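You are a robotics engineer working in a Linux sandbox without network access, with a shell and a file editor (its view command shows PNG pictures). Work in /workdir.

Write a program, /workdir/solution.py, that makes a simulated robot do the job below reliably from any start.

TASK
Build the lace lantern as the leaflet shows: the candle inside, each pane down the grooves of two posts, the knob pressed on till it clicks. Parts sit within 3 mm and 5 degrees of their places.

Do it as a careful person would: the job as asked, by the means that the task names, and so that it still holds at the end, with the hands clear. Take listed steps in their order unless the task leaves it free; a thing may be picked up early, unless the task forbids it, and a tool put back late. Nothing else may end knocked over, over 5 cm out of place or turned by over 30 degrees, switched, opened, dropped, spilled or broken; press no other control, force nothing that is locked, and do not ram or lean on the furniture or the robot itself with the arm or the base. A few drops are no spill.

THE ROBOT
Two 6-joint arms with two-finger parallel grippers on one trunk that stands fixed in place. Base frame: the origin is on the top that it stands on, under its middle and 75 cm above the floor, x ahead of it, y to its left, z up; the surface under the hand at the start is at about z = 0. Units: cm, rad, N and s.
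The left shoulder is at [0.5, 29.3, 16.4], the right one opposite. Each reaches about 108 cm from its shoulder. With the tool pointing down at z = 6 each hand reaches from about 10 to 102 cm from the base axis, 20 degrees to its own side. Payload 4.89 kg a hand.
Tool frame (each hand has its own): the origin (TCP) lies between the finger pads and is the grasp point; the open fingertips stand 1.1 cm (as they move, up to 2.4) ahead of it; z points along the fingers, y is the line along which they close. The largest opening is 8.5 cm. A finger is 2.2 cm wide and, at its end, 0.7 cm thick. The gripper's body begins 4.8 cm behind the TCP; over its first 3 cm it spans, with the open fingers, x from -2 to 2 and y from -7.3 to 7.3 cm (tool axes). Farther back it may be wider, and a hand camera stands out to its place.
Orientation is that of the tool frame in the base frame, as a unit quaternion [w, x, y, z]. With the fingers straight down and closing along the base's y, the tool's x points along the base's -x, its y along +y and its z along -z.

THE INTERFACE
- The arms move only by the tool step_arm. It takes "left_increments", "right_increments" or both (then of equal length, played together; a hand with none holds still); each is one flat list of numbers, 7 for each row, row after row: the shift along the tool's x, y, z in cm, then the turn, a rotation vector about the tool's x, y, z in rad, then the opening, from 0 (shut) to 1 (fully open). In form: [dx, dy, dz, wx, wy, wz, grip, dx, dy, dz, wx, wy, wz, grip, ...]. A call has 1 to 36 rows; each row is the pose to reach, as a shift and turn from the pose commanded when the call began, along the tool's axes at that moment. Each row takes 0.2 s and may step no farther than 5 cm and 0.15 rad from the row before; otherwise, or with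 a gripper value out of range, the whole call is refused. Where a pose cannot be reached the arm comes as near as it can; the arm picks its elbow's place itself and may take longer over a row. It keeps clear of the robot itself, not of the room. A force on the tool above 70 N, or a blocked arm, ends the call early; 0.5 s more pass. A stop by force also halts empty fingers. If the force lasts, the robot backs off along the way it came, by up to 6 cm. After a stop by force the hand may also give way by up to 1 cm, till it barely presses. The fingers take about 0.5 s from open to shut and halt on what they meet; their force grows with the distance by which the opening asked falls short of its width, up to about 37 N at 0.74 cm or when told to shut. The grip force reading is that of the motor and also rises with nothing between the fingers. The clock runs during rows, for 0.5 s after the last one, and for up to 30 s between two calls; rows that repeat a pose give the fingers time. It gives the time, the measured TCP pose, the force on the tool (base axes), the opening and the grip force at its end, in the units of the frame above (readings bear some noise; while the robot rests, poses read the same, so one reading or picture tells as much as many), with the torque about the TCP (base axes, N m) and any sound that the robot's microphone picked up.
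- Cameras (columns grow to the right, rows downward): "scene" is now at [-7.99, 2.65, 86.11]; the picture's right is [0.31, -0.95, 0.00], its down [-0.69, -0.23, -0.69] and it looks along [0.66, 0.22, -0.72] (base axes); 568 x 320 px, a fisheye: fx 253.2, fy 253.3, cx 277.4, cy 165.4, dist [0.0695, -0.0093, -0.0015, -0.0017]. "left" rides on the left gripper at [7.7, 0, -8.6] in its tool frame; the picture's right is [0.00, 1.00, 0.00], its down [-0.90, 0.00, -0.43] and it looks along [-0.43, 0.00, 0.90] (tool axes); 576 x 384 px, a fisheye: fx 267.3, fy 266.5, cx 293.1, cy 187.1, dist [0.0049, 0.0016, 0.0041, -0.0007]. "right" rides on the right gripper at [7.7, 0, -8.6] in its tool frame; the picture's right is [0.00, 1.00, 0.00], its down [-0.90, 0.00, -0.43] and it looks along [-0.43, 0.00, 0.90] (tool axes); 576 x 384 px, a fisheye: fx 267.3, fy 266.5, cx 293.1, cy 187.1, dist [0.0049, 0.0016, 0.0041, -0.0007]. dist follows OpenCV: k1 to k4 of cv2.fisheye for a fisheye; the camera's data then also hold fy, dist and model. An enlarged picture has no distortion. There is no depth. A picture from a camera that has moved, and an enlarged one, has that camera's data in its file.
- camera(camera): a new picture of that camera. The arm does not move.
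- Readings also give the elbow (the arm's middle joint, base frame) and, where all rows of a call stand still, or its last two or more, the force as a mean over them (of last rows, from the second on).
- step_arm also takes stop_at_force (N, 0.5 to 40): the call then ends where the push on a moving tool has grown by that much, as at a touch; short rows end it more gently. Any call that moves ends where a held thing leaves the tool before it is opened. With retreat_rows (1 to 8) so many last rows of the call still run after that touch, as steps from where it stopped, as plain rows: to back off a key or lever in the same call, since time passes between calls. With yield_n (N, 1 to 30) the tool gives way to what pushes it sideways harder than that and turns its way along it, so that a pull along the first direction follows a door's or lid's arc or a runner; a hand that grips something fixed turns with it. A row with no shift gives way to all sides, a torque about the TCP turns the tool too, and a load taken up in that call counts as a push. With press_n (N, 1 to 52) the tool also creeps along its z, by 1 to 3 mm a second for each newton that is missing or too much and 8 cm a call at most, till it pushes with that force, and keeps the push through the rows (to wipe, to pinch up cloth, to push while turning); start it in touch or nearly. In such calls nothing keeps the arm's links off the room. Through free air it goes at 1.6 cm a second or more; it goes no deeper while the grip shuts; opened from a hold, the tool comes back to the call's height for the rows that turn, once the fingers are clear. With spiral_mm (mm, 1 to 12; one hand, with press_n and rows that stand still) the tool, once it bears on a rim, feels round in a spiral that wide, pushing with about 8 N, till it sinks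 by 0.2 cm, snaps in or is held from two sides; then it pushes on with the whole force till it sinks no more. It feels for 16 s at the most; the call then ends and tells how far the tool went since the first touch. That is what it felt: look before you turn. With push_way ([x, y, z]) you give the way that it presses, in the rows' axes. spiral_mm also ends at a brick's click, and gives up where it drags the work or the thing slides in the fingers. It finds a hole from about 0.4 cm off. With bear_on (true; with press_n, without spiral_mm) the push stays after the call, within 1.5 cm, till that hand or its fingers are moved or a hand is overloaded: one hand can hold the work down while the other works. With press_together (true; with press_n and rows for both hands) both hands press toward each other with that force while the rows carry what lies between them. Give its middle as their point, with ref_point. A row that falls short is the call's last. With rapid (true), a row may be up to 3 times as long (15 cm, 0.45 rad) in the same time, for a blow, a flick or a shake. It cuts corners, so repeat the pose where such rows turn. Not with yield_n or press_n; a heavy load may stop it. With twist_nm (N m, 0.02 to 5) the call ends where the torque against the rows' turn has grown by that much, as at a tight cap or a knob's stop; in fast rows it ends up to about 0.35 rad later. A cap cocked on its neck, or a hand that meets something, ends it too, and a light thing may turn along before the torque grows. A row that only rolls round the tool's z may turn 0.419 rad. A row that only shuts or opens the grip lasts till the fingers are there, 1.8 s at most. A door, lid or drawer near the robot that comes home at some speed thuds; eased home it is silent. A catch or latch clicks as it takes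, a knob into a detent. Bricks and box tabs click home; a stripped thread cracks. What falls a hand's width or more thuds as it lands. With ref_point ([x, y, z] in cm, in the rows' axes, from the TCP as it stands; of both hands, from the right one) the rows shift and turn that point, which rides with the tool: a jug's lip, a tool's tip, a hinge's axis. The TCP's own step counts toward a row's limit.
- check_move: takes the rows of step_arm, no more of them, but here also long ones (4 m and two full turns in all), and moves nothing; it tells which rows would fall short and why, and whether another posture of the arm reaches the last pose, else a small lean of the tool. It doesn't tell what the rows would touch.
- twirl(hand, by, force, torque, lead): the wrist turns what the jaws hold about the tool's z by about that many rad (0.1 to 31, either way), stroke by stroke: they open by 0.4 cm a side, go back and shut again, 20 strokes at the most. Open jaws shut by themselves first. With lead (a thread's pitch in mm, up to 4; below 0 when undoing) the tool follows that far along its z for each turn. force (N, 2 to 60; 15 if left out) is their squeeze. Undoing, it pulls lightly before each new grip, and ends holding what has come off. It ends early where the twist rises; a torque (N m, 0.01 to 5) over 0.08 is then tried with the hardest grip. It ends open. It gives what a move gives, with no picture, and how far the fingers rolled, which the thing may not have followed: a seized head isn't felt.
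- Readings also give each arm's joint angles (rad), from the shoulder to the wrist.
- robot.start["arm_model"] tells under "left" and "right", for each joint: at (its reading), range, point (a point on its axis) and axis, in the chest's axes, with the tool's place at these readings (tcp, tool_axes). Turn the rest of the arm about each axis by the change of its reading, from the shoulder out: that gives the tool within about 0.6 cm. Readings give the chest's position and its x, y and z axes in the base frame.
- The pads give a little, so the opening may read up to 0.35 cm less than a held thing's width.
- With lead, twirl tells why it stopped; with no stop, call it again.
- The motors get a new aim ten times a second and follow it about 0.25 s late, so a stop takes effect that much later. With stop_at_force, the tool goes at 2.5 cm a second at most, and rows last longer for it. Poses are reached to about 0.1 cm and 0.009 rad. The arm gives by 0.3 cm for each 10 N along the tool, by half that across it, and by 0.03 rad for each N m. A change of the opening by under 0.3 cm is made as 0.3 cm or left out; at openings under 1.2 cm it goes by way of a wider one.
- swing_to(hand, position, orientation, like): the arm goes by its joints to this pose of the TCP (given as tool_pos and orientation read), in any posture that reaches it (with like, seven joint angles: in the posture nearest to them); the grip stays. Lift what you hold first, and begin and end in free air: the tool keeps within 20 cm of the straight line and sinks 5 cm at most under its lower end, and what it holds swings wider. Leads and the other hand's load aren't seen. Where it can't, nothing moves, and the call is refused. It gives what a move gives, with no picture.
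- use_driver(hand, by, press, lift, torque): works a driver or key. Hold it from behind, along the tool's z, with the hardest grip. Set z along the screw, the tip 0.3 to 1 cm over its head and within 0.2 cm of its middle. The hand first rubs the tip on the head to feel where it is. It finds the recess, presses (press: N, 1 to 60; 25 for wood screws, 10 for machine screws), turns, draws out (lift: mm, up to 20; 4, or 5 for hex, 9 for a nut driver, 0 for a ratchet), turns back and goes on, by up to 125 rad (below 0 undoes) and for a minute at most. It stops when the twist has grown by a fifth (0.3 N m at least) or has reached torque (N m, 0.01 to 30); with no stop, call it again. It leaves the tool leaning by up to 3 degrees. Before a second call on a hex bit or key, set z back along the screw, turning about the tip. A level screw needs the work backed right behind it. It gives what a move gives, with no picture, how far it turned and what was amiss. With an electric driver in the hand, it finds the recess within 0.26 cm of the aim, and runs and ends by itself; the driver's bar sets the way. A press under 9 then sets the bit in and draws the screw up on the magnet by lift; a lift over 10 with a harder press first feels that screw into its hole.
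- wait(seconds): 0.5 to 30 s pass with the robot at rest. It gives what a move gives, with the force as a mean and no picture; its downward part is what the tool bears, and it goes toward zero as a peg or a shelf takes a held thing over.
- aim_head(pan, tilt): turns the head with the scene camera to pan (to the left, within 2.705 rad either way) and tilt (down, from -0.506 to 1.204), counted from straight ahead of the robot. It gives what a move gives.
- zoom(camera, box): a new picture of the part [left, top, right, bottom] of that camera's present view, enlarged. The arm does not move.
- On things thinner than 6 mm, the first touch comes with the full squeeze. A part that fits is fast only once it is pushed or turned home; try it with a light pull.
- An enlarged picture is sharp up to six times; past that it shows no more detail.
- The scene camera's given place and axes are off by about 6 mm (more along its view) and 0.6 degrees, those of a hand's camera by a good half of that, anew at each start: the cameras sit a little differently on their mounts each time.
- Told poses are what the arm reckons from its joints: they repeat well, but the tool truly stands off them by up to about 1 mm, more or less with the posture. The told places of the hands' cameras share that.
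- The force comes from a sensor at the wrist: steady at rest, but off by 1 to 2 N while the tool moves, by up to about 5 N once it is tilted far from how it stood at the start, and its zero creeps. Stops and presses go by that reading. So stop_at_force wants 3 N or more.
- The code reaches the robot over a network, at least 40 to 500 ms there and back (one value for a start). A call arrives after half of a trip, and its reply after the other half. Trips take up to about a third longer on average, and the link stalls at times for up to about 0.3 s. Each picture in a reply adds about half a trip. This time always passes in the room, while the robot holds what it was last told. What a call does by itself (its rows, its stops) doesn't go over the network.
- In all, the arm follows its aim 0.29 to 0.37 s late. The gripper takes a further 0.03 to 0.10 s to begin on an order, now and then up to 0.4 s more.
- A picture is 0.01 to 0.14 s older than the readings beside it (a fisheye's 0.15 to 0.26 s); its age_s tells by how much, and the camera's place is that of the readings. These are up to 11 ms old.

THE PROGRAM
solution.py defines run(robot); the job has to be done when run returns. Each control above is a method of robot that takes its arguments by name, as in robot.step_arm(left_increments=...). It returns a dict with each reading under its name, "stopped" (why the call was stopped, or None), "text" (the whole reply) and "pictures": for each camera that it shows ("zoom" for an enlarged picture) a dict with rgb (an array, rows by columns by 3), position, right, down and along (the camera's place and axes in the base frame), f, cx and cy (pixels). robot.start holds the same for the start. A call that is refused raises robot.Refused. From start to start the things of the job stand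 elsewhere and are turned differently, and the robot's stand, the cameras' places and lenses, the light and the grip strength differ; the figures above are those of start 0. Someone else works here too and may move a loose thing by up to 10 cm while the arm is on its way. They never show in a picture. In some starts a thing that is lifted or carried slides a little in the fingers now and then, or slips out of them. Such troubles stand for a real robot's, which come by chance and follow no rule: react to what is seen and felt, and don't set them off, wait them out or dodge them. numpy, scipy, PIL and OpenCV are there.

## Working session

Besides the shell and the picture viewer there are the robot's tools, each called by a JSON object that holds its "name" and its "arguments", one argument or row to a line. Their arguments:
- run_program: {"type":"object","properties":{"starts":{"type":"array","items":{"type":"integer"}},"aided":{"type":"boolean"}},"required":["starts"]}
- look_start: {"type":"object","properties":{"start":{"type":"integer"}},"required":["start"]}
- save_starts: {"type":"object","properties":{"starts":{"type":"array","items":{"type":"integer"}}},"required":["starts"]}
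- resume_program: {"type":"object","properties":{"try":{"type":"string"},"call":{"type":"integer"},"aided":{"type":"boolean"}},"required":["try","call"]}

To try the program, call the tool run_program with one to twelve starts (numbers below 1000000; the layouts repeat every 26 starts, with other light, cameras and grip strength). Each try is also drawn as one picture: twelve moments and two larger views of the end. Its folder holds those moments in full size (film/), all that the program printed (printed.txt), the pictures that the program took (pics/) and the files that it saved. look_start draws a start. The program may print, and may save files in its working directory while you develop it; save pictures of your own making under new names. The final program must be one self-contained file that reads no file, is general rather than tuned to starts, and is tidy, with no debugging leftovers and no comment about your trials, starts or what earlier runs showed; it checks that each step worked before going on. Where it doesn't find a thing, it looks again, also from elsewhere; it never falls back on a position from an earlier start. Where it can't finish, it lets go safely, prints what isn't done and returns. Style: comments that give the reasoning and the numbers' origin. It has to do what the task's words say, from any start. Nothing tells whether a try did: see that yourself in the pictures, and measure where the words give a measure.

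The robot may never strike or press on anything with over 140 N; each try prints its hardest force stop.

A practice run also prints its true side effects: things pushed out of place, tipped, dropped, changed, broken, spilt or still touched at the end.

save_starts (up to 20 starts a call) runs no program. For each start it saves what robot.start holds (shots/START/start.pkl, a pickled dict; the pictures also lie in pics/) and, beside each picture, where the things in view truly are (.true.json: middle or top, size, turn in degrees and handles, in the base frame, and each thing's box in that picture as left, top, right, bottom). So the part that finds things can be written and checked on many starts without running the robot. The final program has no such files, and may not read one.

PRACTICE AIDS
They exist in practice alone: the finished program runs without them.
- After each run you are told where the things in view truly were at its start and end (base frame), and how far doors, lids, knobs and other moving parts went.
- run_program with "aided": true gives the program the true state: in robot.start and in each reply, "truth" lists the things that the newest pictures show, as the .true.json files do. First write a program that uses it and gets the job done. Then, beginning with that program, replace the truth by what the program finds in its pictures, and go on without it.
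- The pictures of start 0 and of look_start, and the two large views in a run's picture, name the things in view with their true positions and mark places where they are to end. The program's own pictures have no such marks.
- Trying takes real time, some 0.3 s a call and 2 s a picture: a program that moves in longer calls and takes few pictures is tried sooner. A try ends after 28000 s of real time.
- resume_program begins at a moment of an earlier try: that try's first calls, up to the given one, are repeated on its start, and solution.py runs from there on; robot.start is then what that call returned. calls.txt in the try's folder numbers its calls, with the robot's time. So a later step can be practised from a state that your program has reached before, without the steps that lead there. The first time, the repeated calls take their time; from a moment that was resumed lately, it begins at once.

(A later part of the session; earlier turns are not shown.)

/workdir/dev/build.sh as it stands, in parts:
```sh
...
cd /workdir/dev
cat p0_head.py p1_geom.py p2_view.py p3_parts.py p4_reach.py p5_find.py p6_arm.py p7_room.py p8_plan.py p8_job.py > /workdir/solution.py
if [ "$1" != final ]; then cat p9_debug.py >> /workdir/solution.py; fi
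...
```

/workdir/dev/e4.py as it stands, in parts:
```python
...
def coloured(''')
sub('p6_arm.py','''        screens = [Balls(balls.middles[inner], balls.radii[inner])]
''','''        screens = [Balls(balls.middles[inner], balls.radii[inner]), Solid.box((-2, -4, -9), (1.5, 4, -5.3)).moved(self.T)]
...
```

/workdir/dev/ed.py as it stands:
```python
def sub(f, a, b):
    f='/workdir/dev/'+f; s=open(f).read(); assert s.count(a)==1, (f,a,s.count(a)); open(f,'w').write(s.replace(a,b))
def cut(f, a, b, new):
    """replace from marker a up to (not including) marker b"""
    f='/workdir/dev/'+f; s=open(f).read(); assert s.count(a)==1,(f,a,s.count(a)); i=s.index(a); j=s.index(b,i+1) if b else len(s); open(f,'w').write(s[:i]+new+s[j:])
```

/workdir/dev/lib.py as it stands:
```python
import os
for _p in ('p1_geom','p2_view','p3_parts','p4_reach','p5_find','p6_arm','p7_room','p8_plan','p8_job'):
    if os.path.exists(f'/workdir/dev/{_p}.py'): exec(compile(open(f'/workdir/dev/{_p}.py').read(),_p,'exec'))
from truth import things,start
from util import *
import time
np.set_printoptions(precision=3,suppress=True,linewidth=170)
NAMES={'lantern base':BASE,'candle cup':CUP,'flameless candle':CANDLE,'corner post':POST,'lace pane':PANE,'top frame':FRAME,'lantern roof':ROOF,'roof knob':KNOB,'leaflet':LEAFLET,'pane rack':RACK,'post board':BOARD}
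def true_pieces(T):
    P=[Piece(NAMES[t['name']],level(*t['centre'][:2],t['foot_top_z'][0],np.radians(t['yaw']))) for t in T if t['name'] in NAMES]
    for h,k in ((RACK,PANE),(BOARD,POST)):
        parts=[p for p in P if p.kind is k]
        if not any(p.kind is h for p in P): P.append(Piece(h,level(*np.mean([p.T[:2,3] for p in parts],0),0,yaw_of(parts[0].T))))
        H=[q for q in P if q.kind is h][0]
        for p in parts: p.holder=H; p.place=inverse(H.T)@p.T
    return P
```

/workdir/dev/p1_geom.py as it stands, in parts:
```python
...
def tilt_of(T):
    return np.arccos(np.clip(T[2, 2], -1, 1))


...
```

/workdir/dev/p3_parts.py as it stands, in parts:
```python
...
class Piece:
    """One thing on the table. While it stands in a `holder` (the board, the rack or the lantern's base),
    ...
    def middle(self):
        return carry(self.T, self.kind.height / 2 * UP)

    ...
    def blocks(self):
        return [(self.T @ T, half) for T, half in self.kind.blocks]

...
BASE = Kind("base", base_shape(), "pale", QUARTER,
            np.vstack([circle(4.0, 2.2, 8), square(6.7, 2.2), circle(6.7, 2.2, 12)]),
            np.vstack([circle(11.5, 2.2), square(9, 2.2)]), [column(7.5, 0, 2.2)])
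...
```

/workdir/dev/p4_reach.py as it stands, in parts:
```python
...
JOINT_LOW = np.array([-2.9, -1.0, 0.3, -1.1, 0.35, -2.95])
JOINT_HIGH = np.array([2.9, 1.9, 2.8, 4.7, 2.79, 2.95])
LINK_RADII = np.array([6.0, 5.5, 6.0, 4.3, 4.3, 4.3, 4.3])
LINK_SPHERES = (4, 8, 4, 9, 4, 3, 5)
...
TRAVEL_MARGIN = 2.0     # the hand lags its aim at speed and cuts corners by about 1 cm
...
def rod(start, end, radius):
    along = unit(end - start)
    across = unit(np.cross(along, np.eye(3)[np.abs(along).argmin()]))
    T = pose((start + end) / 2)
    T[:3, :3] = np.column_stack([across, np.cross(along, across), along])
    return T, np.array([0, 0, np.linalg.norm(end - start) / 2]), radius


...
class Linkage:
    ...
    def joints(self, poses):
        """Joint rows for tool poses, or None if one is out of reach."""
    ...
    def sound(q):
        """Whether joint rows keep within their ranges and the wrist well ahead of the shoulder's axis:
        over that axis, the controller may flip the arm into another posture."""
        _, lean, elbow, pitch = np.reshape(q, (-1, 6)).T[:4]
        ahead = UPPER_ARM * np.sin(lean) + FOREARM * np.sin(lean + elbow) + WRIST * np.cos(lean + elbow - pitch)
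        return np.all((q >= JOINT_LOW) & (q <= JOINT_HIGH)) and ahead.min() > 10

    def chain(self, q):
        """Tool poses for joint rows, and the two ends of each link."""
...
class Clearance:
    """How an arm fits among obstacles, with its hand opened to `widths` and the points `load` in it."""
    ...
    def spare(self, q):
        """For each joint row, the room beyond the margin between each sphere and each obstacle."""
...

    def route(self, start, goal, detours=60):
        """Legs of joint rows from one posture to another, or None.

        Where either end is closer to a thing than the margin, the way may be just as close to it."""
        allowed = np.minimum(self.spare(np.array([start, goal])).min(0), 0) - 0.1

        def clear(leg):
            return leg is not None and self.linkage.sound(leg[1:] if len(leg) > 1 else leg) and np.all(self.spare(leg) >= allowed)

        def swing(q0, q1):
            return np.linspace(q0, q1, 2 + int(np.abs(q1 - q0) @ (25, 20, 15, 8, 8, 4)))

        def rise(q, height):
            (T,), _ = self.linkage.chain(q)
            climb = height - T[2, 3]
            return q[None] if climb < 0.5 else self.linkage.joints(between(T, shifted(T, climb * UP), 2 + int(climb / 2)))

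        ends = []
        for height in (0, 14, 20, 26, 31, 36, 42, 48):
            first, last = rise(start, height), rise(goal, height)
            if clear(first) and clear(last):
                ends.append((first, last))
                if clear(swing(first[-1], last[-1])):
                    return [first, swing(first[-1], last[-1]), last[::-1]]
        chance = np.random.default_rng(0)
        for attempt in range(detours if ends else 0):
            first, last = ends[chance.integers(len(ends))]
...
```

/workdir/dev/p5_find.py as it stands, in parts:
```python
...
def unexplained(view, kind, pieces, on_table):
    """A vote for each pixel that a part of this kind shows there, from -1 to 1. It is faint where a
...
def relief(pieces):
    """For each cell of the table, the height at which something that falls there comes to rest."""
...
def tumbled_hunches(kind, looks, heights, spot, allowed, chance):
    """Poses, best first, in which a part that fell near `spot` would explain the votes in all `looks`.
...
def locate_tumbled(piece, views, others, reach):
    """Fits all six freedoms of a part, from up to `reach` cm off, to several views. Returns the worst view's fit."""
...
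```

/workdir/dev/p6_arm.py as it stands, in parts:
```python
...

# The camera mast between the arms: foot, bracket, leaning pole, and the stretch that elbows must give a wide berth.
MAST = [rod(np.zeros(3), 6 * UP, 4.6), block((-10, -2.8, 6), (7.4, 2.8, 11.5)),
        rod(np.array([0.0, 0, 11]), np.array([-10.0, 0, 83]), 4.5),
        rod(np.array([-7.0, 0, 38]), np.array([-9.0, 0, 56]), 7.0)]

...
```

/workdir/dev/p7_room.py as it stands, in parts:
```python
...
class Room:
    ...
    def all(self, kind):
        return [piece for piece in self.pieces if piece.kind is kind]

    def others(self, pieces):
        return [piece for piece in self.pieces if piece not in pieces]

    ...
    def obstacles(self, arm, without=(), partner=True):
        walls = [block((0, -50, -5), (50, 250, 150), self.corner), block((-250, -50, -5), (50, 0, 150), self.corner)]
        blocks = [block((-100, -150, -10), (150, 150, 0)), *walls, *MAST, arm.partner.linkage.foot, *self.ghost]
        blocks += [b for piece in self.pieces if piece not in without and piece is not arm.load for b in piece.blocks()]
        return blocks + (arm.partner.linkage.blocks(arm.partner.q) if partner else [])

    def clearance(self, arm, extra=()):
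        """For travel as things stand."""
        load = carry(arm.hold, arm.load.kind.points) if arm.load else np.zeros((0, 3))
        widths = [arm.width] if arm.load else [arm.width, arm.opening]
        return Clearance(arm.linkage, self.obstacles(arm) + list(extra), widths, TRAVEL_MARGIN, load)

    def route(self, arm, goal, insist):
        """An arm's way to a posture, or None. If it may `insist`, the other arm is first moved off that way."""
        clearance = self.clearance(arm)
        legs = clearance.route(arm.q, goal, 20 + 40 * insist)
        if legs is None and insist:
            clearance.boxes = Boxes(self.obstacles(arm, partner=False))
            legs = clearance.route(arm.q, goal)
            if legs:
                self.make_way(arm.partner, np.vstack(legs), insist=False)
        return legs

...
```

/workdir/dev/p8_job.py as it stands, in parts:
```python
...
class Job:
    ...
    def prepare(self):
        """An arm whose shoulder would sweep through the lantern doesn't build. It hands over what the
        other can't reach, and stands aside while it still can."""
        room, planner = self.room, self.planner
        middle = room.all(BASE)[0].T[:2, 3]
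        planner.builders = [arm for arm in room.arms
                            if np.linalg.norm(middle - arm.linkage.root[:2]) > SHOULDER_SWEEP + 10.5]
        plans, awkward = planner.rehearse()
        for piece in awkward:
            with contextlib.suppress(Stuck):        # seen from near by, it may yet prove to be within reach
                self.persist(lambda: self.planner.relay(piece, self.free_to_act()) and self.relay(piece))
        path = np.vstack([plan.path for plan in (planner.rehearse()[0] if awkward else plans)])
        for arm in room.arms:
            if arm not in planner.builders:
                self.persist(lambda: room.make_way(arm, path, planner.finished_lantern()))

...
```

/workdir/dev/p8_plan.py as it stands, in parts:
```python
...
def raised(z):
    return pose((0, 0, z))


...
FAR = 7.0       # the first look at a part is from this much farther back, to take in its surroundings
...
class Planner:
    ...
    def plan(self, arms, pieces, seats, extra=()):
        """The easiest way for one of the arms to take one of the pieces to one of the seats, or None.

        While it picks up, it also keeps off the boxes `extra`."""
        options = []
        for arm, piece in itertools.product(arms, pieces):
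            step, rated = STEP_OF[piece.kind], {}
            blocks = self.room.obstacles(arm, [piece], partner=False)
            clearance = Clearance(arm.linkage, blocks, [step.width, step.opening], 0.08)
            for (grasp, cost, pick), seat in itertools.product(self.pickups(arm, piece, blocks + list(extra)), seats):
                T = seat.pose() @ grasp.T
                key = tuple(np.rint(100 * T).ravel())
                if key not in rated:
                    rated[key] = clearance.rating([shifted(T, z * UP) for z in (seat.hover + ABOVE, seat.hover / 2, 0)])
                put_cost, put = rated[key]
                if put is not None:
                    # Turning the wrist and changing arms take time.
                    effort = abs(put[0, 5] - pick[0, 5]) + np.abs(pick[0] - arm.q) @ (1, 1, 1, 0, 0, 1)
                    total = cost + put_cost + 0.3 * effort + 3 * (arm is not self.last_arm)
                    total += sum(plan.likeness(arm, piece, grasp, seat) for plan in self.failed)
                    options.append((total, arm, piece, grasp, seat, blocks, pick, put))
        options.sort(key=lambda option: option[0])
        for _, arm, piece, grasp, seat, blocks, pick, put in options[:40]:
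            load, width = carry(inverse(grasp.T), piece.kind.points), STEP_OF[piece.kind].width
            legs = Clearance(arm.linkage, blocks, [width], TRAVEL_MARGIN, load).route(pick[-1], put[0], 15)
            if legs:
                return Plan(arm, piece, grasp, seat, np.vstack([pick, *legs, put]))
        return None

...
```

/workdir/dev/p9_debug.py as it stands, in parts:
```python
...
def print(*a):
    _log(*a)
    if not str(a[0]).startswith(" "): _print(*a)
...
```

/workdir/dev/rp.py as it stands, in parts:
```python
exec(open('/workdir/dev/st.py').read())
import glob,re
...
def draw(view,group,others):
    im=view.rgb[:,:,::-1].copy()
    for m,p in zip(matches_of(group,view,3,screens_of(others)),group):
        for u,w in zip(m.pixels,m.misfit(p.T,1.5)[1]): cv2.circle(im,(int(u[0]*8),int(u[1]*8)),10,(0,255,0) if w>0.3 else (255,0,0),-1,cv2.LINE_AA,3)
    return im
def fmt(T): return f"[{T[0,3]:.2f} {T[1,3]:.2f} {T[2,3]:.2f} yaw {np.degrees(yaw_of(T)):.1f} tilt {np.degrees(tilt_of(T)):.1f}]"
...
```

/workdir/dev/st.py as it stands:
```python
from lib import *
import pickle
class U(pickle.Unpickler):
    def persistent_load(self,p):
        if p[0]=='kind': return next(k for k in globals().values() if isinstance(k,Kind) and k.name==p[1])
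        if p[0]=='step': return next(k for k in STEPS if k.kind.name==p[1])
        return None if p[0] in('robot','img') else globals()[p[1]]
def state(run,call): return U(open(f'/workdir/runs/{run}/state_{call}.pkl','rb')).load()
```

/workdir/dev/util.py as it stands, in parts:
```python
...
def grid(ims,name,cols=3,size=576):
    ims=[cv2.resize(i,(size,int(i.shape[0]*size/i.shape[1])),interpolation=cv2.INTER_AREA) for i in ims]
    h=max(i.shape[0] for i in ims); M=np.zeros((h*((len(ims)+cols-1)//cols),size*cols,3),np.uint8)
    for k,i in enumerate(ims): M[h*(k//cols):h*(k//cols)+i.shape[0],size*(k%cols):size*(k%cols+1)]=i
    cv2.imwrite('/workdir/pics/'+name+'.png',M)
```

```bash
cd /workdir; grep -h "Trying" runs/02[3-6]_*/log.txt | sed -E 's/.*Trying again: //; s/\(.*//' | sort | uniq -c | sort -rn; grep -c "no clear way" runs/02[3-6]_*/log.txt | grep -v ":0"; grep -B3 -m3 "no clear way" runs/025_start33/log.txt runs/025_start35/log.txt runs/026_start45/log.txt | cut -c1-200; grep -A1 -B3 "stopped short" runs/026_start25/log.txt | cut -c1-250 | head
```

```text
     34 no arm can bring the roof to the lantern.
     21 no arm can bring the knob to the lantern.
     18 the left arm has no clear way.
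     10 the frame was dropped.
      9 the roof was dropped.
      9 the cup isn't where it was.
      8 no arm can bring the pane to the lantern.
      7 the pane doesn't show in the hand.
      7 no arm can bring the frame to the lantern.
      4 the pane has turned in the fingers.
      4 the base isn't where it was.
      3 the roof isn't where it was.
      3 the right arm stopped short 
      3 the pane doesn't go home.
      3 the knob was dropped.
      2 the roof left the fingers.
      2 the pane rack isn't where it was.
      2 the candle isn't where it was.
      1 the right arm has no clear way.
      1 the post doesn't show in the hand.
      1 the post board isn't where it was.
      1 the pane isn't where it was.
      1 the pane doesn't show in its place.
      1 the frame left the fingers.
      1 the cup left the fingers.
      1 the cup doesn't go home.
runs/023_start18/log.txt:1
runs/023_start30/log.txt:1
runs/025_start33/log.txt:2
runs/025_start35/log.txt:1
runs/026_start45/log.txt:15
runs/025_start33/log.txt- 406.2 c282    confirm roof fit 0.64 True
runs/025_start33/log.txt- 406.2 c282 STATE knob
runs/025_start33/log.txt- 406.2 c282 fetch knob left [9.09 -22.47 2.84 yaw 90.0 tilt 0.0]
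runs/025_start33/log.txt: 413.0 c284 Trying again: the left arm has no clear way.
runs/025_start33/log.txt- 413.0 c284 STATE knob
runs/025_start33/log.txt- 413.0 c284 fetch knob left [9.09 -22.47 2.84 yaw 120.0 tilt 0.0]
runs/025_start33/log.txt: 413.0 c284 Trying again: the left arm has no clear way.
--
runs/025_start35/log.txt- 365.8 c226    confirm pane fit 0.83 True
runs/025_start35/log.txt- 365.8 c226 STATE pane
runs/025_start35/log.txt- 365.8 c226 fetch pane left [23.83 -37.37 11.18 yaw 122.9 tilt 28.6]
runs/025_start35/log.txt: 369.3 c228 Trying again: the left arm has no clear way.
--
runs/026_start45/log.txt- 341.0 c255    confirm pane fit 0.70 True
runs/026_start45/log.txt- 341.0 c255 STATE pane
runs/026_start45/log.txt- 341.0 c255 fetch pane left [20.37 -31.05 11.10 yaw 130.6 tilt 0.2]
runs/026_start45/log.txt: 346.8 c257 Trying again: the left arm has no clear way.
runs/026_start45/log.txt- 346.8 c257 STATE pane
runs/026_start45/log.txt- 346.8 c257 fetch pane left [20.27 -30.93 11.21 yaw 130.6 tilt 14.2]
runs/026_start45/log.txt: 348.7 c259 Trying again: the left arm has no clear way.
--
runs/026_start45/log.txt- 413.1 c305   sought#109
runs/026_start45/log.txt- 413.1 c305 STATE frame
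runs/026_start45/log.txt- 413.1 c305 fetch frame left [28.32 0.00 18.05 yaw 123.7 tilt 6.5]
runs/026_start45/log.txt: 420.1 c307 Trying again: the left arm has no clear way.
  92.6 c82   anding#33 p43 candlex1 fit 0.72 col 0.71 d [-0.01 -0.08  0.11] [0. 0. 0.] -> [16.44 37.44 0.11 yaw 0.0 tilt 0.0]
  94.8 c85   anding#34 p44 candlex1 fit 0.59 col 0.64 d [-0.1   0.09  0.06] [0. 0. 0.] -> [16.34 37.53 0.06 yaw 0.0 tilt 0.0]
 102.0 c89   EXTRA {'right hand out of reach, approached as far as the arm can': "row 2 (row 2: the arm would meet the robot's body; short by 0.9 cm and 0.0 rad)"}
 102.0 c89 Trying again: the right arm stopped short (None).
 102.0 c89 STATE candle
```

```bash
cd /workdir/dev; ls ../runs/026_start45 | grep state | tr '\n' ' '; cat > t_way.py <<'E'
exec(open('/workdir/dev/st.py').read())
import sys
def names(R,arm,partner):
    n=['table','wall','wall','mast0','mast1','mast2','mast3','pfoot']+['ghost']*len(R.ghost)
    n+=[p.kind.name for p in R.pieces if p is not arm.load for b in p.blocks()]
    return n+(['partner']*9 if partner else [])+['self']
LN=np.repeat(['shoulder','upper','elbow','fore','w1','w2','hand'],LINK_SPHERES).tolist()+['cam']*2+['finger']*200
def blame(C,q,nm):
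    s=C.spare(q); r,i,j=np.unravel_index(s.argmin(),s.shape); return f'{s.min():.1f} {LN[i]}-{nm[j]} at {r}/{len(s)}'
for run,call in [a.split(':') for a in sys.argv[1:]]:
    J=state(run,call); R=J.room; P=J.planner; plan=P.failed[-1]; arm=plan.arm
    T=plan.piece.T@plan.grasp.T@raised(-plan.grasp.back-FAR); goal=arm.linkage.joints(T)[0]
    print(run,call,plan.piece.kind.name,arm.name,'from',arm.q,arm.T[:3,3],'to',goal,T[:3,3],'partner',arm.partner.q,'base',R.all(BASE)[0].T[:2,3])
    for partner in (True,False):
        C=Clearance(arm.linkage,R.obstacles(arm,partner=partner),[arm.width,arm.opening],TRAVEL_MARGIN); nm=names(R,arm,partner)
        t=time.time(); legs=C.route(arm.q,goal); print('  partner',partner,legs is not None,f'{time.time()-t:.1f}s','start',blame(C,arm.q[None],nm),'goal',blame(C,goal[None],nm),'swing',blame(C,np.linspace(arm.q,goal,40),nm))
E
python3 t_way.py 025_start33:284 025_start35:228 026_start45:257 026_start45:259 026_start45:307 026_start45:376
```

```text
state_100.pkl state_121.pkl state_142.pkl state_163.pkl state_186.pkl state_209.pkl state_232.pkl state_255.pkl state_257.pkl state_259.pkl state_282.pkl state_305.pkl state_307.pkl state_309.pkl state_330.pkl state_353.pkl state_374.pkl state_376.pkl state_50.pkl state_73.pkl 025_start33 284 knob left from [ 1.599 -0.445  1.646  1.196  1.567  0.002] [-8.26 14.26 44.71] to [1.314 0.431 1.585 2.015 1.571 0.267] [  9.088 -22.468  13.973] partner [ 1.798 -0.452  1.649  1.197  1.569  0.506] base [30.411 -4.222]
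  partner True False 0.1s start 1.4 hand-mast3 at 0/1 goal 3.8 w2-mast3 at 0/1 swing -10.0 hand-mast2 at 12/40
  partner False False 0.1s start 1.4 hand-mast3 at 0/1 goal 3.8 w2-mast3 at 0/1 swing -10.0 hand-mast2 at 12/40
025_start35 228 pane left from [ 1.599 -0.752  1.951  1.203  1.571  0.672] [-7.87 24.81 37.47] to [1.237 0.453 1.521 2.461 1.685 0.212] [ 20.428 -32.112  22.659] partner [ 0.202 -0.105  1.606  1.506  1.574  1.881] base [ 30.528 -11.349]
  partner True False 0.1s start 8.9 shoulder-table at 0/1 goal 2.9 finger-partner at 0/1 swing -10.3 finger-mast3 at 13/40
  partner False False 0.1s start 8.9 shoulder-table at 0/1 goal 4.1 finger-pfoot at 0/1 swing -10.3 finger-mast3 at 13/40
026_start45 257 pane left from [ 2.009 -0.098  1.295  1.199  1.574 -0.108] [-24.     9.28  48.81] to [1.194 0.607 1.056 1.662 1.568 0.332] [ 20.409 -31.057  23.451] partner [ 1.403 -0.443  1.644  1.196  1.573  0.003] base [23.002 -4.81 ]
  partner True False 0.1s start 1.1 finger-mast3 at 0/1 goal 1.6 elbow-mast3 at 0/1 swing -9.2 w2-partner at 26/40
  partner False False 0.1s start 1.1 finger-mast3 at 0/1 goal 1.6 elbow-mast3 at 0/1 swing -8.5 w1-mast2 at 14/40
026_start45 259 pane left from [ 2.009 -0.098  1.295  1.199  1.574 -0.108] [-24.     9.28  48.81] to [1.241 0.428 1.409 2.068 1.66  0.369] [ 18.257 -28.548  23.572] partner [ 1.602 -0.447  1.648  1.197  1.571  0.009] base [23.002 -4.81 ]
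  partner True False 0.1s start 1.1 finger-mast3 at 0/1 goal 5.2 finger-pfoot at 0/1 swing -9.5 w2-partner at 21/40
  partner False False 0.1s start 1.1 finger-mast3 at 0/1 goal 5.2 finger-pfoot at 0/1 swing -9.4 w1-mast2 at 16/40
026_start45 307 frame left from [ 2.009 -0.098  1.295  1.199  1.574 -0.108] [-24.     9.28  48.81] to [ 0.879 -0.045  1.802  1.757  1.684 -0.104] [27.493 -0.69  27.561] partner [ 1.199 -0.454  1.653  1.201  1.569 -0.003] base [23.    -4.791]
  partner True False 0.1s start 1.1 finger-mast3 at 0/1 goal 6.9 finger-frame at 0/1 swing -10.4 hand-mast3 at 13/40
  partner False False 0.1s start 1.1 finger-mast3 at 0/1 goal 6.9 finger-frame at 0/1 swing -10.4 hand-mast3 at 13/40
026_start45 376 knob left from [ 2.009 -0.098  1.295  1.199  1.574 -0.108] [-24.     9.28  48.81] to [ 1.34   0.446  1.541  1.498  1.681 -0.203] [  7.364 -10.796  12.975] partner [ 2.    -0.454  1.651  1.197  1.571  0.897] base [23.021 -4.821]
  partner True False 0.1s start 1.1 finger-mast3 at 0/1 goal 2.5 finger-frame at 0/1 swing -10.1 w2-mast3 at 21/40
  partner False False 0.1s start 1.1 finger-mast3 at 0/1 goal 2.5 finger-frame at 0/1 swing -10.1 w2-mast3 at 21/40
```

```bash
cd /workdir/dev; python3 - <<'E'
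from ed import *
cut('p4_reach.py','        ends = []\n',None,'''        def branch(tree, via):
            """Joins a posture to a tree, which lists the legs from its root to each of its postures."""
            for legs in sorted(tree, key=lambda legs: np.abs(legs[-1][-1] - via) @ LEVERS)[:3]:
                if clear(swing(legs[-1][-1], via)):
                    tree.append([*legs, swing(legs[-1][-1], via)])
                    return tree[-1]
            return None

        out, back = [], []
        for height in (0, 14, 20, 26, 31, 36, 42, 48):
            first, last = rise(start, height), rise(goal, height)
            out += [[first]] * clear(first)
            back += [[last]] * clear(last)
            if clear(first) and clear(last) and clear(swing(first[-1], last[-1])):
                return [first, swing(first[-1], last[-1]), last[::-1]]
        # Else trees grow from both ends, by stops ever farther off the direct way, till they meet.
        chance = np.random.default_rng(0)
        for attempt in range(detours if out and back else 0):
            first, last = (tree[chance.integers(len(tree))][0][-1] for tree in (out, back))
            turn, lean, elbow, roll = chance.uniform((-1, -0.6, -0.5, -1), (1, 0.3, 0.5, 1)) * min(1 + attempt / 100, 2)
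            wide = min(attempt / 40, 1)
            via = first + chance.uniform(-0.2, 1.2, 6) * (last - first)
            via = np.clip(via + (wide * turn, lean, elbow, lean + elbow, 0, wide * roll), JOINT_LOW, JOINT_HIGH)
            if self.linkage.chain(via)[0][0, 2, 3] > min(first_height(first), 20) and clear(via[None]):
                there, onward = branch(out, via), branch(back, via)
                if there and onward:
                    return there + [leg[::-1] for leg in onward[::-1]]
        return None
'''.replace('min(first_height(first), 20)','20'))
sub('p4_reach.py','''np.abs(q1 - q0) @ (25, 20, 15, 8, 8, 4)))''','''np.abs(q1 - q0) @ LEVERS))''')
sub('p4_reach.py','''LINK_RADII = np''','''LEVERS = np.array([25, 20, 15, 8, 8, 4])                # checks per rad of each joint: one every 2 to 3 cm
LINK_RADII = np''')
sub('p4_reach.py','def route(self, start, goal, detours=60):','def route(self, start, goal, detours=400):')
sub('p4_reach.py','''            return leg is not None and self.linkage.sound(leg[1:] if len(leg) > 1 else leg) and np.all(self.spare(leg) >= allowed)
''','''            return (leg is not None and bool(self.linkage.sound(leg[len(leg) > 1:])) and
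                    all(np.all(self.spare(rows) >= allowed) for rows in (leg[::5], leg)))
''')
sub('p7_room.py','legs = clearance.route(arm.q, goal, 20 + 40 * insist)','legs = clearance.route(arm.q, goal, 150 if insist else 60)')
E
cat >> t_way.py <<'E'
        if legs: print('     ',[ (l[-1][[0,1,2,5]].round(1).tolist(), arm.linkage.chain(l[-1])[0][0,:3,3].round().tolist()) for l in legs])
E
python3 t_way.py 025_start33:284 025_start35:228 026_start45:257 026_start45:259 026_start45:307 026_start45:376 | sed -E 's/ start .*//' | cut -c1-330
```

```text
025_start33 284 knob left from [ 1.599 -0.445  1.646  1.196  1.567  0.002] [-8.26 14.26 44.71] to [1.314 0.431 1.585 2.015 1.571 0.267] [  9.088 -22.468  13.973] partner [ 1.798 -0.452  1.649  1.197  1.569  0.506] base [30.411 -4.222]
  partner True True 0.1s
      [([1.6, -0.4, 1.6, 0.0], [-8.0, 14.0, 45.0]), ([1.3, -0.5, 1.9, -0.0], [-2.0, 17.0, 37.0]), ([1.3, -0.5, 1.4, 0.1], [-1.0, 19.0, 55.0]), ([1.4, -0.4, 1.2, 0.2], [-4.0, 15.0, 61.0]), ([0.7, 0.1, 0.8, -0.7], [22.0, 11.0, 57.0]), ([1.3, 0.1, 1.3, 0.0], [8.0, -13.0, 39.0]), ([1.3, 0.3, 1.3, 0.3], [9.0, -22.0, 31.0]), ([1.3, 0.
  partner False True 0.1s
      [([1.6, -0.4, 1.6, 0.0], [-8.0, 14.0, 45.0]), ([1.3, -0.5, 1.9, -0.0], [-2.0, 17.0, 37.0]), ([1.3, -0.5, 1.2, 0.1], [-2.0, 21.0, 62.0]), ([1.4, -0.4, 1.2, 0.2], [-4.0, 15.0, 61.0]), ([1.7, -0.3, 0.8, 0.3], [-9.0, 26.0, 68.0]), ([0.7, 0.1, 0.6, -0.7], [22.0, 10.0, 62.0]), ([1.3, 0.4, 0.7, 0.3], [9.0, -22.0, 48.0]), ([1.3, 0
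025_start35 228 pane left from [ 1.599 -0.752  1.951  1.203  1.571  0.672] [-7.87 24.81 37.47] to [1.237 0.453 1.521 2.461 1.685 0.212] [ 20.428 -32.112  22.659] partner [ 0.202 -0.105  1.606  1.506  1.574  1.881] base [ 30.528 -11.349]
  partner True True 0.1s
      [([1.6, -0.8, 2.0, 0.7], [-8.0, 25.0, 38.0]), ([1.3, -0.7, 2.1, 0.7], [-1.0, 18.0, 31.0]), ([1.2, -0.6, 1.7, 1.1], [3.0, 15.0, 47.0]), ([1.3, 0.0, 1.5, 0.0], [10.0, -10.0, 38.0]), ([1.2, 0.1, 1.4, 0.7], [16.0, -17.0, 46.0]), ([1.2, 0.4, 1.3, 0.2], [20.0, -32.0, 36.0]), ([1.2, 0.5, 1.5, 0.2], [20.0, -32.0, 23.0])]
  partner False True 0.1s
      [([1.6, -0.8, 2.0, 0.7], [-8.0, 25.0, 38.0]), ([1.3, -0.7, 2.1, 0.7], [-1.0, 18.0, 31.0]), ([1.2, -0.6, 1.7, 1.1], [3.0, 15.0, 47.0]), ([1.3, 0.0, 1.5, 0.0], [10.0, -10.0, 38.0]), ([1.2, 0.1, 1.4, 0.7], [16.0, -17.0, 46.0]), ([1.2, 0.4, 1.3, 0.2], [20.0, -32.0, 36.0]), ([1.2, 0.5, 1.5, 0.2], [20.0, -32.0, 23.0])]
026_start45 257 pane left from [ 2.009 -0.098  1.295  1.199  1.574 -0.108] [-24.     9.28  48.81] to [1.194 0.607 1.056 1.662 1.568 0.332] [ 20.409 -31.057  23.451] partner [ 1.403 -0.443  1.644  1.196  1.573  0.003] base [23.002 -4.81 ]
  partner True True 0.1s
      [([2.0, -0.1, 1.3, -0.1], [-24.0, 9.0, 49.0]), ([2.0, -0.0, 0.6, 0.3], [-22.0, 17.0, 69.0]), ([1.7, -0.1, 0.3, 0.5], [-10.0, 26.0, 77.0]), ([1.3, -0.1, 0.6, 0.2], [3.0, 9.0, 71.0]), ([1.1, -0.2, 0.9, 0.1], [8.0, 8.0, 66.0]), ([1.1, 0.4, 0.9, -0.1], [25.0, -20.0, 43.0]), ([1.2, 0.6, 0.9, 0.3], [20.0, -31.0, 31.0]), ([1.2, 0
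  partner False True 0.1s
      [([2.0, -0.1, 1.3, -0.1], [-24.0, 9.0, 49.0]), ([2.0, -0.0, 0.5, 0.3], [-20.0, 21.0, 70.0]), ([1.3, -0.1, 0.6, 0.2], [3.0, 9.0, 71.0]), ([1.1, -0.2, 0.6, 0.3], [0.0, 22.0, 71.0]), ([1.2, 0.6, 0.7, 0.3], [20.0, -31.0, 36.0]), ([1.2, 0.6, 1.1, 0.3], [20.0, -31.0, 23.0])]
026_start45 259 pane left from [ 2.009 -0.098  1.295  1.199  1.574 -0.108] [-24.     9.28  48.81] to [1.241 0.428 1.409 2.068 1.66  0.369] [ 18.257 -28.548  23.572] partner [ 1.602 -0.447  1.648  1.197  1.571  0.009] base [23.002 -4.81 ]
  partner True True 0.1s
      [([2.0, -0.1, 1.3, -0.1], [-24.0, 9.0, 49.0]), ([2.0, -0.2, 0.9, 0.3], [-24.0, 13.0, 71.0]), ([1.7, -0.2, 0.7, 0.6], [-8.0, 19.0, 70.0]), ([1.2, -0.3, 1.3, 0.1], [8.0, 8.0, 55.0]), ([1.1, 0.2, 1.2, -0.1], [22.0, -21.0, 40.0]), ([1.2, 0.4, 1.3, 0.4], [18.0, -29.0, 31.0]), ([1.2, 0.4, 1.4, 0.4], [18.0, -29.0, 24.0])]
  partner False True 0.1s
      [([2.0, -0.1, 1.3, -0.1], [-24.0, 9.0, 49.0]), ([2.0, -0.1, 0.6, 0.3], [-19.0, 24.0, 74.0]), ([1.2, -0.3, 1.1, 0.1], [7.0, 10.0, 62.0]), ([1.1, 0.2, 1.1, -0.1], [21.0, -19.0, 46.0]), ([1.2, 0.4, 1.0, 0.4], [18.0, -29.0, 42.0]), ([1.2, 0.4, 1.4, 0.4], [18.0, -29.0, 24.0])]
026_start45 307 frame left from [ 2.009 -0.098  1.295  1.199  1.574 -0.108] [-24.     9.28  48.81] to [ 0.879 -0.045  1.802  1.757  1.684 -0.104] [27.493 -0.69  27.561] partner [ 1.199 -0.454  1.653  1.201  1.569 -0.003] base [23.    -4.791]
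  partner True True 0.1s
      [([2.0, -0.1, 1.3, -0.1], [-24.0, 9.0, 49.0]), ([1.8, -0.5, 1.6, 0.1], [-13.0, 20.0, 47.0]), ([0.9, -0.6, 1.6, -0.1], [7.0, 18.0, 48.0]), ([0.9, -0.1, 1.6, -0.1], [27.0, -1.0, 36.0]), ([0.9, -0.0, 1.8, -0.1], [27.0, -1.0, 28.0])]
  partner False True 0.1s
      [([2.0, -0.1, 1.3, -0.1], [-24.0, 9.0, 49.0]), ([1.8, -0.5, 1.6, 0.1], [-13.0, 20.0, 47.0]), ([0.9, -0.6, 1.6, -0.1], [7.0, 18.0, 48.0]), ([0.9, -0.1, 1.6, -0.1], [27.0, -1.0, 36.0]), ([0.9, -0.0, 1.8, -0.1], [27.0, -1.0, 28.0])]
026_start45 376 knob left from [ 2.009 -0.098  1.295  1.199  1.574 -0.108] [-24.     9.28  48.81] to [ 1.34   0.446  1.541  1.498  1.681 -0.203] [  7.364 -10.796  12.975] partner [ 2.    -0.454  1.651  1.197  1.571  0.897] base [23.021 -4.821]
  partner True True 0.1s
      [([2.0, -0.1, 1.3, -0.1], [-24.0, 9.0, 49.0]), ([1.9, -0.3, 1.5, 0.0], [-15.0, 23.0, 43.0]), ([1.7, -0.2, 0.6, -0.2], [-11.0, 24.0, 71.0]), ([1.7, -0.2, 0.5, 0.1], [-6.0, 33.0, 71.0]), ([0.7, 0.1, 0.5, -0.7], [23.0, 11.0, 63.0]), ([1.2, 0.2, 1.1, -0.1], [9.0, -6.0, 42.0]), ([1.3, 0.4, 1.0, -0.2], [7.0, -11.0, 36.0]), ([1.3
  partner False True 0.1s
      [([2.0, -0.1, 1.3, -0.1], [-24.0, 9.0, 49.0]), ([1.9, -0.2, 1.3, 0.0], [-13.0, 29.0, 51.0]), ([1.7, -0.2, 0.6, -0.2], [-11.0, 24.0, 71.0]), ([0.7, 0.1, 0.5, -0.7], [23.0, 11.0, 63.0]), ([1.3, 0.5, 0.5, -0.2], [7.0, -11.0, 48.0]), ([1.3, 0.4, 1.5, -0.2], [7.0, -11.0, 13.0])]
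```

```bash
cd /workdir/dev; python3 - <<'E'
from ed import *
cut('p4_reach.py','        def branch(tree, via):',None,'''        def branch(tree, via):
            """Joins a posture to a tree, which lists a rise and the stops from there to each of its postures."""
            for first, stops in sorted(tree, key=lambda node: np.abs(node[1][-1] - via) @ LEVERS)[:3]:
                if clear(swing(stops[-1], via)):
                    tree.append((first, [*stops, via]))
                    return tree[-1]
            return None

        def taut(stops):
            """Legs through as few of the stops as will do."""
            far = next((n for n in range(len(stops) - 1, 1, -1) if clear(swing(stops[0], stops[n]))), 1)
            return [swing(stops[0], stops[far])] + (taut(stops[far:]) if far < len(stops) - 1 else [])

        out, back = [], []
        for height in (0, 14, 20, 26, 31, 36, 42, 48):
            first, last = rise(start, height), rise(goal, height)
            if clear(first) and clear(last) and clear(swing(first[-1], last[-1])):
                return [first, swing(first[-1], last[-1]), last[::-1]]
            for tree, leg in ((out, first), (back, last)):
                if clear(leg) and not (tree and len(leg) == 1):
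                    tree.append((leg, [leg[-1]]))
        # Else trees grow from both ends, by stops ever farther off the direct way, till they meet.
        chance = np.random.default_rng(0)
        for attempt in range(detours if out and back else 0):
            first, last = (tree[chance.integers(len(tree))][1][0] for tree in (out, back))
            wide = min(attempt / 40, 1)
            turn, lean, elbow, roll = chance.uniform((-wide, -0.6, -0.5, -wide), (wide, 0.3, 0.5, wide))
            via = first + chance.uniform(-0.2, 1.2, 6) * (last - first) + (turn, lean, elbow, lean + elbow, 0, roll)
            via = np.clip(via, JOINT_LOW, JOINT_HIGH)
            if 20 < self.linkage.chain(via)[0][0, 2, 3] < 55 and clear(via[None]):
                there, onward = branch(out, via), branch(back, via)
                if there and onward:
                    return [there[0], *taut(there[1] + onward[1][-2::-1]), onward[0][::-1]]
        return None
''')
sub('p6_arm.py','''# The camera mast between the arms: foot, bracket, leaning pole, and the stretch that elbows must give a wide berth.''','''# The camera mast between the arms: foot, bracket, leaning pole, head, and the stretch that elbows must give a wide berth.''')
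sub('p6_arm.py','''np.array([-10.0, 0, 83]), 4.5),
''','''np.array([-10.0, 0, 83]), 4.5), rod(np.array([-9.0, 0, 83]), np.array([-9.0, 0, 88]), 9.0),
''')
E
sed -i "s/'mast2','mast3'/'mast2','head','mast3'/" t_way.py
python3 t_way.py 025_start33:284 025_start35:228 026_start45:257 026_start45:259 026_start45:307 026_start45:376 | sed -E 's/ start .*//' | grep -A1 "partner True" | cut -c1-300
```

```text
  partner True True 0.1s
      [([1.6, -0.4, 1.6, 0.0], [-8.0, 14.0, 45.0]), ([1.3, -0.5, 1.8, -0.0], [-2.0, 16.0, 40.0]), ([0.9, 0.1, 0.9, -0.6], [20.0, 5.0, 53.0]), ([1.3, 0.3, 1.3, 0.3], [9.0, -22.0, 31.0]), ([1.3, 0.4, 1.6, 0.3], [9.0, -22.0, 14.0])]
--
  partner True True 0.1s
      [([1.6, -0.7, 1.8, 0.7], [-8.0, 25.0, 42.0]), ([0.8, 0.1, 1.0, 0.3], [25.0, 7.0, 48.0]), ([1.2, 0.4, 1.3, 0.2], [20.0, -32.0, 36.0]), ([1.2, 0.5, 1.5, 0.2], [20.0, -32.0, 23.0])]
--
  partner True False 0.5s
  partner False False 0.5s
--
  partner True True 0.1s
      [([2.0, -0.1, 1.3, -0.1], [-24.0, 9.0, 49.0]), ([2.0, -0.4, 1.6, -0.3], [-20.0, 18.0, 50.0]), ([1.4, -0.4, 1.6, 0.1], [-1.0, 16.0, 44.0]), ([0.5, -0.2, 1.6, 0.4], [33.0, 13.0, 43.0]), ([1.2, 0.4, 1.4, 0.4], [18.0, -29.0, 26.0]), ([1.2, 0.4, 1.4, 0.4], [18.0, -29.0, 24.0])]
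--
  partner True True 0.0s
      [([2.0, -0.1, 1.3, -0.1], [-24.0, 9.0, 49.0]), ([1.9, -0.6, 1.6, -0.3], [-13.0, 28.0, 50.0]), ([1.1, -0.5, 1.8, 0.1], [9.0, 9.0, 44.0]), ([0.9, -0.0, 1.8, -0.1], [27.0, -1.0, 28.0]), ([0.9, -0.0, 1.8, -0.1], [27.0, -1.0, 28.0])]
--
  partner True True 0.1s
      [([2.0, -0.1, 1.3, -0.1], [-24.0, 9.0, 49.0]), ([1.9, -0.5, 1.5, 0.7], [-11.0, 27.0, 50.0]), ([0.6, -0.2, 1.4, -0.0], [25.0, 13.0, 47.0]), ([1.3, 0.4, 1.0, -0.2], [7.0, -11.0, 36.0]), ([1.3, 0.4, 1.5, -0.2], [7.0, -11.0, 13.0])]
```

```bash
cd /workdir/dev; sed -i 's/first, last = (tree\[chance.integers(len(tree))\]\[1\]\[0\] for/first, last = (tree[chance.integers(len(tree))][1][-1] for/' p4_reach.py
python3 t_way.py 025_start33:284 025_start35:228 026_start45:257 026_start45:259 026_start45:307 026_start45:376 | sed -E 's/ start .*//' | grep -A1 "partner True" | cut -c1-300
cat > /tmp/x.py <<'E'
exec(open('/workdir/dev/st.py').read())
import numpy.random as nr
orig=nr.default_rng
for run,call in [a.split(':') for a in '025_start33:284 025_start35:228 026_start45:257 026_start45:259 026_start45:307 026_start45:376'.split()]:
    J=state(run,call); R=J.room; P=J.planner; plan=P.failed[-1]; arm=plan.arm
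    T=plan.piece.T@plan.grasp.T@raised(-plan.grasp.back-FAR); goal=arm.linkage.joints(T)[0]
    C=R.clearance(arm); out=[]
    for n in (60,150,400):
        ok=0; t=time.time()
        for s in range(10):
            nr.default_rng=lambda _: orig(s)
            ok+=C.route(arm.q,goal,n) is not None
        out.append((n,ok,round((time.time()-t)/10,2)))
    print(out)
E
python3 /tmp/x.py
```

```text
  partner True True 0.1s
      [([1.6, -0.4, 1.6, 0.0], [-8.0, 14.0, 45.0]), ([1.3, -0.5, 1.8, -0.0], [-2.0, 16.0, 40.0]), ([1.2, -0.3, 1.7, 0.4], [-0.0, 23.0, 40.0]), ([0.9, 0.4, 0.8, -0.3], [24.0, -7.0, 45.0]), ([1.3, 0.3, 1.3, 0.3], [9.0, -22.0, 31.0]), ([1.3, 0.4, 1.6, 0.3], [9.0, -22.0, 14.0])]
--
  partner True True 0.1s
      [([1.6, -0.7, 1.8, 0.7], [-8.0, 25.0, 42.0]), ([1.1, -0.6, 1.7, 1.0], [1.0, 23.0, 42.0]), ([1.2, 0.4, 1.3, 0.2], [20.0, -32.0, 36.0]), ([1.2, 0.5, 1.5, 0.2], [20.0, -32.0, 23.0])]
--
  partner True True 0.1s
      [([2.0, -0.1, 1.3, -0.1], [-24.0, 9.0, 49.0]), ([1.6, -0.7, 1.8, 1.2], [-8.0, 27.0, 41.0]), ([1.2, -0.5, 1.5, 1.4], [2.0, 12.0, 55.0]), ([0.8, 0.2, 1.4, -0.2], [33.0, -3.0, 31.0]), ([1.2, 0.6, 1.1, 0.3], [20.0, -31.0, 23.0]), ([1.2, 0.6, 1.1, 0.3], [20.0, -31.0, 23.0])]
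--
  partner True True 0.1s
      [([2.0, -0.1, 1.3, -0.1], [-24.0, 9.0, 49.0]), ([2.0, -0.4, 1.6, -0.3], [-20.0, 18.0, 50.0]), ([1.5, -0.5, 1.5, -0.3], [-6.0, 18.0, 53.0]), ([1.2, -0.6, 1.7, 0.5], [5.0, 11.0, 47.0]), ([1.2, 0.4, 1.4, 0.4], [18.0, -29.0, 26.0]), ([1.2, 0.4, 1.4, 0.4], [18.0, -29.0, 24.0])]
--
  partner True True 0.0s
      [([2.0, -0.1, 1.3, -0.1], [-24.0, 9.0, 49.0]), ([1.9, -0.6, 1.6, -0.3], [-13.0, 28.0, 50.0]), ([1.1, -0.5, 1.8, 0.1], [9.0, 9.0, 44.0]), ([0.9, -0.0, 1.8, -0.1], [27.0, -1.0, 28.0]), ([0.9, -0.0, 1.8, -0.1], [27.0, -1.0, 28.0])]
--
  partner True True 0.1s
      [([2.0, -0.1, 1.3, -0.1], [-24.0, 9.0, 49.0]), ([1.6, -0.7, 1.6, -0.1], [-8.0, 28.0, 51.0]), ([1.4, -0.7, 1.6, -0.4], [-5.0, 26.0, 48.0]), ([0.7, 0.4, 1.2, -0.6], [37.0, 2.0, 26.0]), ([1.3, 0.4, 1.2, -0.2], [7.0, -11.0, 31.0]), ([1.3, 0.4, 1.5, -0.2], [7.0, -11.0, 13.0])]Traceback (most recent call last):
  File "/tmp/x.py", line 1, in <module>
    exec(open('/workdir/dev/st.py').read())
    ~~~~^^^^^^^^^^^^^^^^^^^^^^^^^^^^^^^^^^^
  File "<string>", line 1, in <module>
ModuleNotFoundError: No module named 'lib'
```

```bash
cd /workdir/dev; PYTHONPATH=. python3 /tmp/x.py
```

```text
Traceback (most recent call last):
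  File "/tmp/x.py", line 1, in <module>
    exec(open('/workdir/dev/st.py').read())
    ~~~~^^^^^^^^^^^^^^^^^^^^^^^^^^^^^^^^^^^
  File "<string>", line 1, in <module>
  File "/workdir/dev/lib.py", line 3, in <module>
    if os.path.exists(f'/workdir/dev/{_p}.py'): exec(compile(open(f'/workdir/dev/{_p}.py').read(),_p,'exec'))
                                                ~~~~^^^^^^^^^^^^^^^^^^^^^^^^^^^^^^^^^^^^^^^^^^^^^^^^^^^^^^^^^
  File "p1_geom", line 5, in <module>
    from util import *
    ^^^^^^^^^^
ModuleNotFoundError: No module named 'cv2'
```

```bash
cd /workdir/dev; cp /tmp/x.py x_r.py; python3 x_r.py
```

```text
[(60, 10, 0.06), (150, 10, 0.06), (400, 10, 0.06)]
[(60, 9, 0.06), (150, 10, 0.06), (400, 10, 0.06)]
[(60, 4, 0.09), (150, 10, 0.13), (400, 10, 0.13)]
[(60, 5, 0.09), (150, 10, 0.15), (400, 10, 0.14)]
[(60, 10, 0.06), (150, 10, 0.06), (400, 10, 0.06)]
[(60, 10, 0.1), (150, 10, 0.1), (400, 10, 0.1)]
```

```bash
cd /workdir/dev; sed -i 's/route(pick\[-1\], put\[0\], 15)/route(pick[-1], put[0], 40)/' p8_plan.py; grep -h "seek roof\|SOUGHT roof\|DROP roof" ../runs/026_start4[269]/log.txt | cut -c1-190; ls ../runs/026_start4[269]/seek*; cat > t_sk.py <<'E'
exec(open('/workdir/dev/rp.py').read())
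import sys
def load(f):
    room,piece,lost,views=U(open('/workdir/runs/'+f,'rb')).load()
    for v in views: v.smooth=cv2.GaussianBlur(v.rgb.astype(np.float32),(0,0),0.8)
    return room,piece,lost,views
if __name__=='__main__':
  ims=[]
  for f in sys.argv[1:]:
    room,piece,lost,views=load(f); kind=piece.kind; others=room.others([piece])
    close=[v for v in views if v.fisheye is None][-2:]
    looks=[(v,unexplained(v,kind,others,room.area)) for v in close]
    G=[Piece(kind,T) for T in tumbled_hunches(kind,looks,relief(others),piece.middle()[:2],room.area,np.random.default_rng(0))]
    res=[]
    for n,g in enumerate(G):
        b=fmt(g.T); res.append((locate_tumbled(g,close,others,0.4),n,b,g))
    res.sort(key=lambda r:-r[0]); print(f,len(views),'found',fmt(piece.T))
    for r in res[:4]+[r for r in res if tilt_of(r[3].T)<1][:2]: print(f'  {r[0]:.2f} #{r[1]} {r[2]} -> {fmt(r[3].T)} mid {r[3].middle()}')
    ims+=[draw(v,[res[0][3]],others) for v in close]
  grid(ims,'m1',4,400)
E
```

```text
 435.5 c321 DROP roof u 0.09 at [34.85 -2.18 19.81 yaw 13.6 tilt 0.2]
 448.3 c332    seek roof close 2 fit 0.77 [32.32 -3.58 15.83 yaw -90.2 tilt 16.8] [34.84 -2.19 17.69 yaw -76.4 tilt 0.3]
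 448.3 c332 SOUGHT roof [34.84 -2.19 17.69 yaw -76.4 tilt 0.3] true tilt 180 middle [34.83 -2.21 14.19] looks 4
 459.4 c341 DROP roof u 0.11 at [47.14 -26.86 15.94 yaw 1.3 tilt 0.1]
 470.4 c352    seek roof close 2 fit 0.70 [46.36 -26.85 1.14 yaw 5.7 tilt 19.5] [44.98 -25.77 4.90 yaw 3.2 tilt 6.5]
 470.4 c352 SOUGHT roof [44.98 -25.77 4.90 yaw 3.2 tilt 6.5] true tilt 173 middle [ 45.38 -25.77   1.43] looks 4
 460.1 c322 DROP roof u 0.68 at [30.04 -3.64 17.01 yaw 115.3 tilt 0.4]
 471.0 c333    seek roof close 2 fit 0.59 [34.18 -16.99 1.53 yaw 59.6 tilt 17.6] [30.45 -3.72 17.60 yaw -153.8 tilt 3.3]
 471.0 c333 SOUGHT roof [30.45 -3.72 17.60 yaw -153.8 tilt 3.3] true tilt 177 middle [30.4  -3.52 14.11] looks 4
../runs/026_start42/seek_286.pkl
../runs/026_start42/seek_332.pkl
../runs/026_start46/seek_292.pkl
../runs/026_start46/seek_352.pkl
../runs/026_start49/seek_284.pkl
../runs/026_start49/seek_333.pkl
```

```bash
cd /workdir/dev; python3 t_sk.py 026_start42/seek_332.pkl 026_start46/seek_352.pkl 026_start49/seek_333.pkl | cut -c1-170
```

```text
026_start42/seek_332.pkl 4 found [34.84 -2.19 17.69 yaw -76.4 tilt 179.7]
  0.63 #8 [34.95 -2.55 15.71 yaw -163.2 tilt 2.5] -> [34.84 -2.21 15.47 yaw -166.3 tilt 0.3] mid [34.861 -2.206 18.967]
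  0.63 #2 [34.66 -2.18 15.47 yaw -75.3 tilt 5.3] -> [34.84 -2.20 15.47 yaw -76.3 tilt 0.3] mid [34.855 -2.192 18.968]
  0.63 #4 [34.63 -2.46 14.93 yaw 105.8 tilt 5.6] -> [34.84 -2.20 15.47 yaw 103.7 tilt 0.3] mid [34.855 -2.191 18.967]
  0.47 #0 [34.77 -2.38 15.38 yaw 105.0 tilt 8.5] -> [34.86 -2.24 15.53 yaw 104.2 tilt 2.6] mid [34.997 -2.314 19.026]
  0.63 #8 [34.95 -2.55 15.71 yaw -163.2 tilt 2.5] -> [34.84 -2.21 15.47 yaw -166.3 tilt 0.3] mid [34.861 -2.206 18.967]
  0.63 #2 [34.66 -2.18 15.47 yaw -75.3 tilt 5.3] -> [34.84 -2.20 15.47 yaw -76.3 tilt 0.3] mid [34.855 -2.192 18.968]
026_start46/seek_352.pkl 4 found [44.98 -25.77 4.90 yaw 3.2 tilt 173.5]
  0.70 #20 [44.83 -25.37 6.23 yaw 92.3 tilt 172.5] -> [44.98 -25.77 4.91 yaw 93.2 tilt 173.5] mid [ 45.375 -25.765   1.428]
  0.70 #13 [44.40 -25.34 6.03 yaw 91.5 tilt 170.2] -> [44.98 -25.77 4.91 yaw 93.2 tilt 173.5] mid [ 45.377 -25.766   1.428]
  0.70 #14 [44.58 -25.36 5.99 yaw 91.1 tilt 167.0] -> [44.98 -25.77 4.90 yaw 93.2 tilt 173.5] mid [ 45.377 -25.766   1.427]
  0.69 #21 [44.93 -24.91 6.12 yaw -84.1 tilt 172.5] -> [44.98 -25.77 4.91 yaw -86.8 tilt 173.5] mid [ 45.376 -25.762   1.433]
  0.60 #3 [45.60 -26.65 1.90 yaw -173.9 tilt 10.9] -> [45.18 -25.78 2.70 yaw -176.9 tilt 6.3] mid [ 44.798 -25.795   6.178]
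  0.60 #2 [45.72 -26.87 1.42 yaw -175.7 tilt 11.6] -> [45.18 -25.78 2.70 yaw -176.9 tilt 6.3] mid [ 44.799 -25.796   6.176]
026_start49/seek_333.pkl 4 found [30.45 -3.72 17.60 yaw -153.8 tilt 176.7]
  0.57 #11 [30.24 -3.53 17.68 yaw -153.2 tilt 179.6] -> [30.36 -3.63 17.50 yaw -153.6 tilt 178.3] mid [30.386 -3.531 13.998]
  0.45 #7 [30.41 -3.38 15.10 yaw -66.6 tilt 6.1] -> [30.26 -3.51 14.96 yaw -64.1 tilt 5.1] mid [30.397 -3.788 18.445]
  0.33 #0 [30.21 -3.46 14.89 yaw -151.7 tilt 2.1] -> [30.23 -3.46 14.93 yaw -153.4 tilt 2.5] mid [30.352 -3.552 18.422]
  0.33 #1 [30.14 -3.38 15.06 yaw -151.1 tilt 1.7] -> [30.23 -3.46 14.92 yaw -153.4 tilt 2.3] mid [30.345 -3.532 18.421]
  0.45 #7 [30.41 -3.38 15.10 yaw -66.6 tilt 6.1] -> [30.26 -3.51 14.96 yaw -64.1 tilt 5.1] mid [30.397 -3.788 18.445]
  0.33 #0 [30.21 -3.46 14.89 yaw -151.7 tilt 2.1] -> [30.23 -3.46 14.93 yaw -153.4 tilt 2.5] mid [30.352 -3.552 18.422]
```

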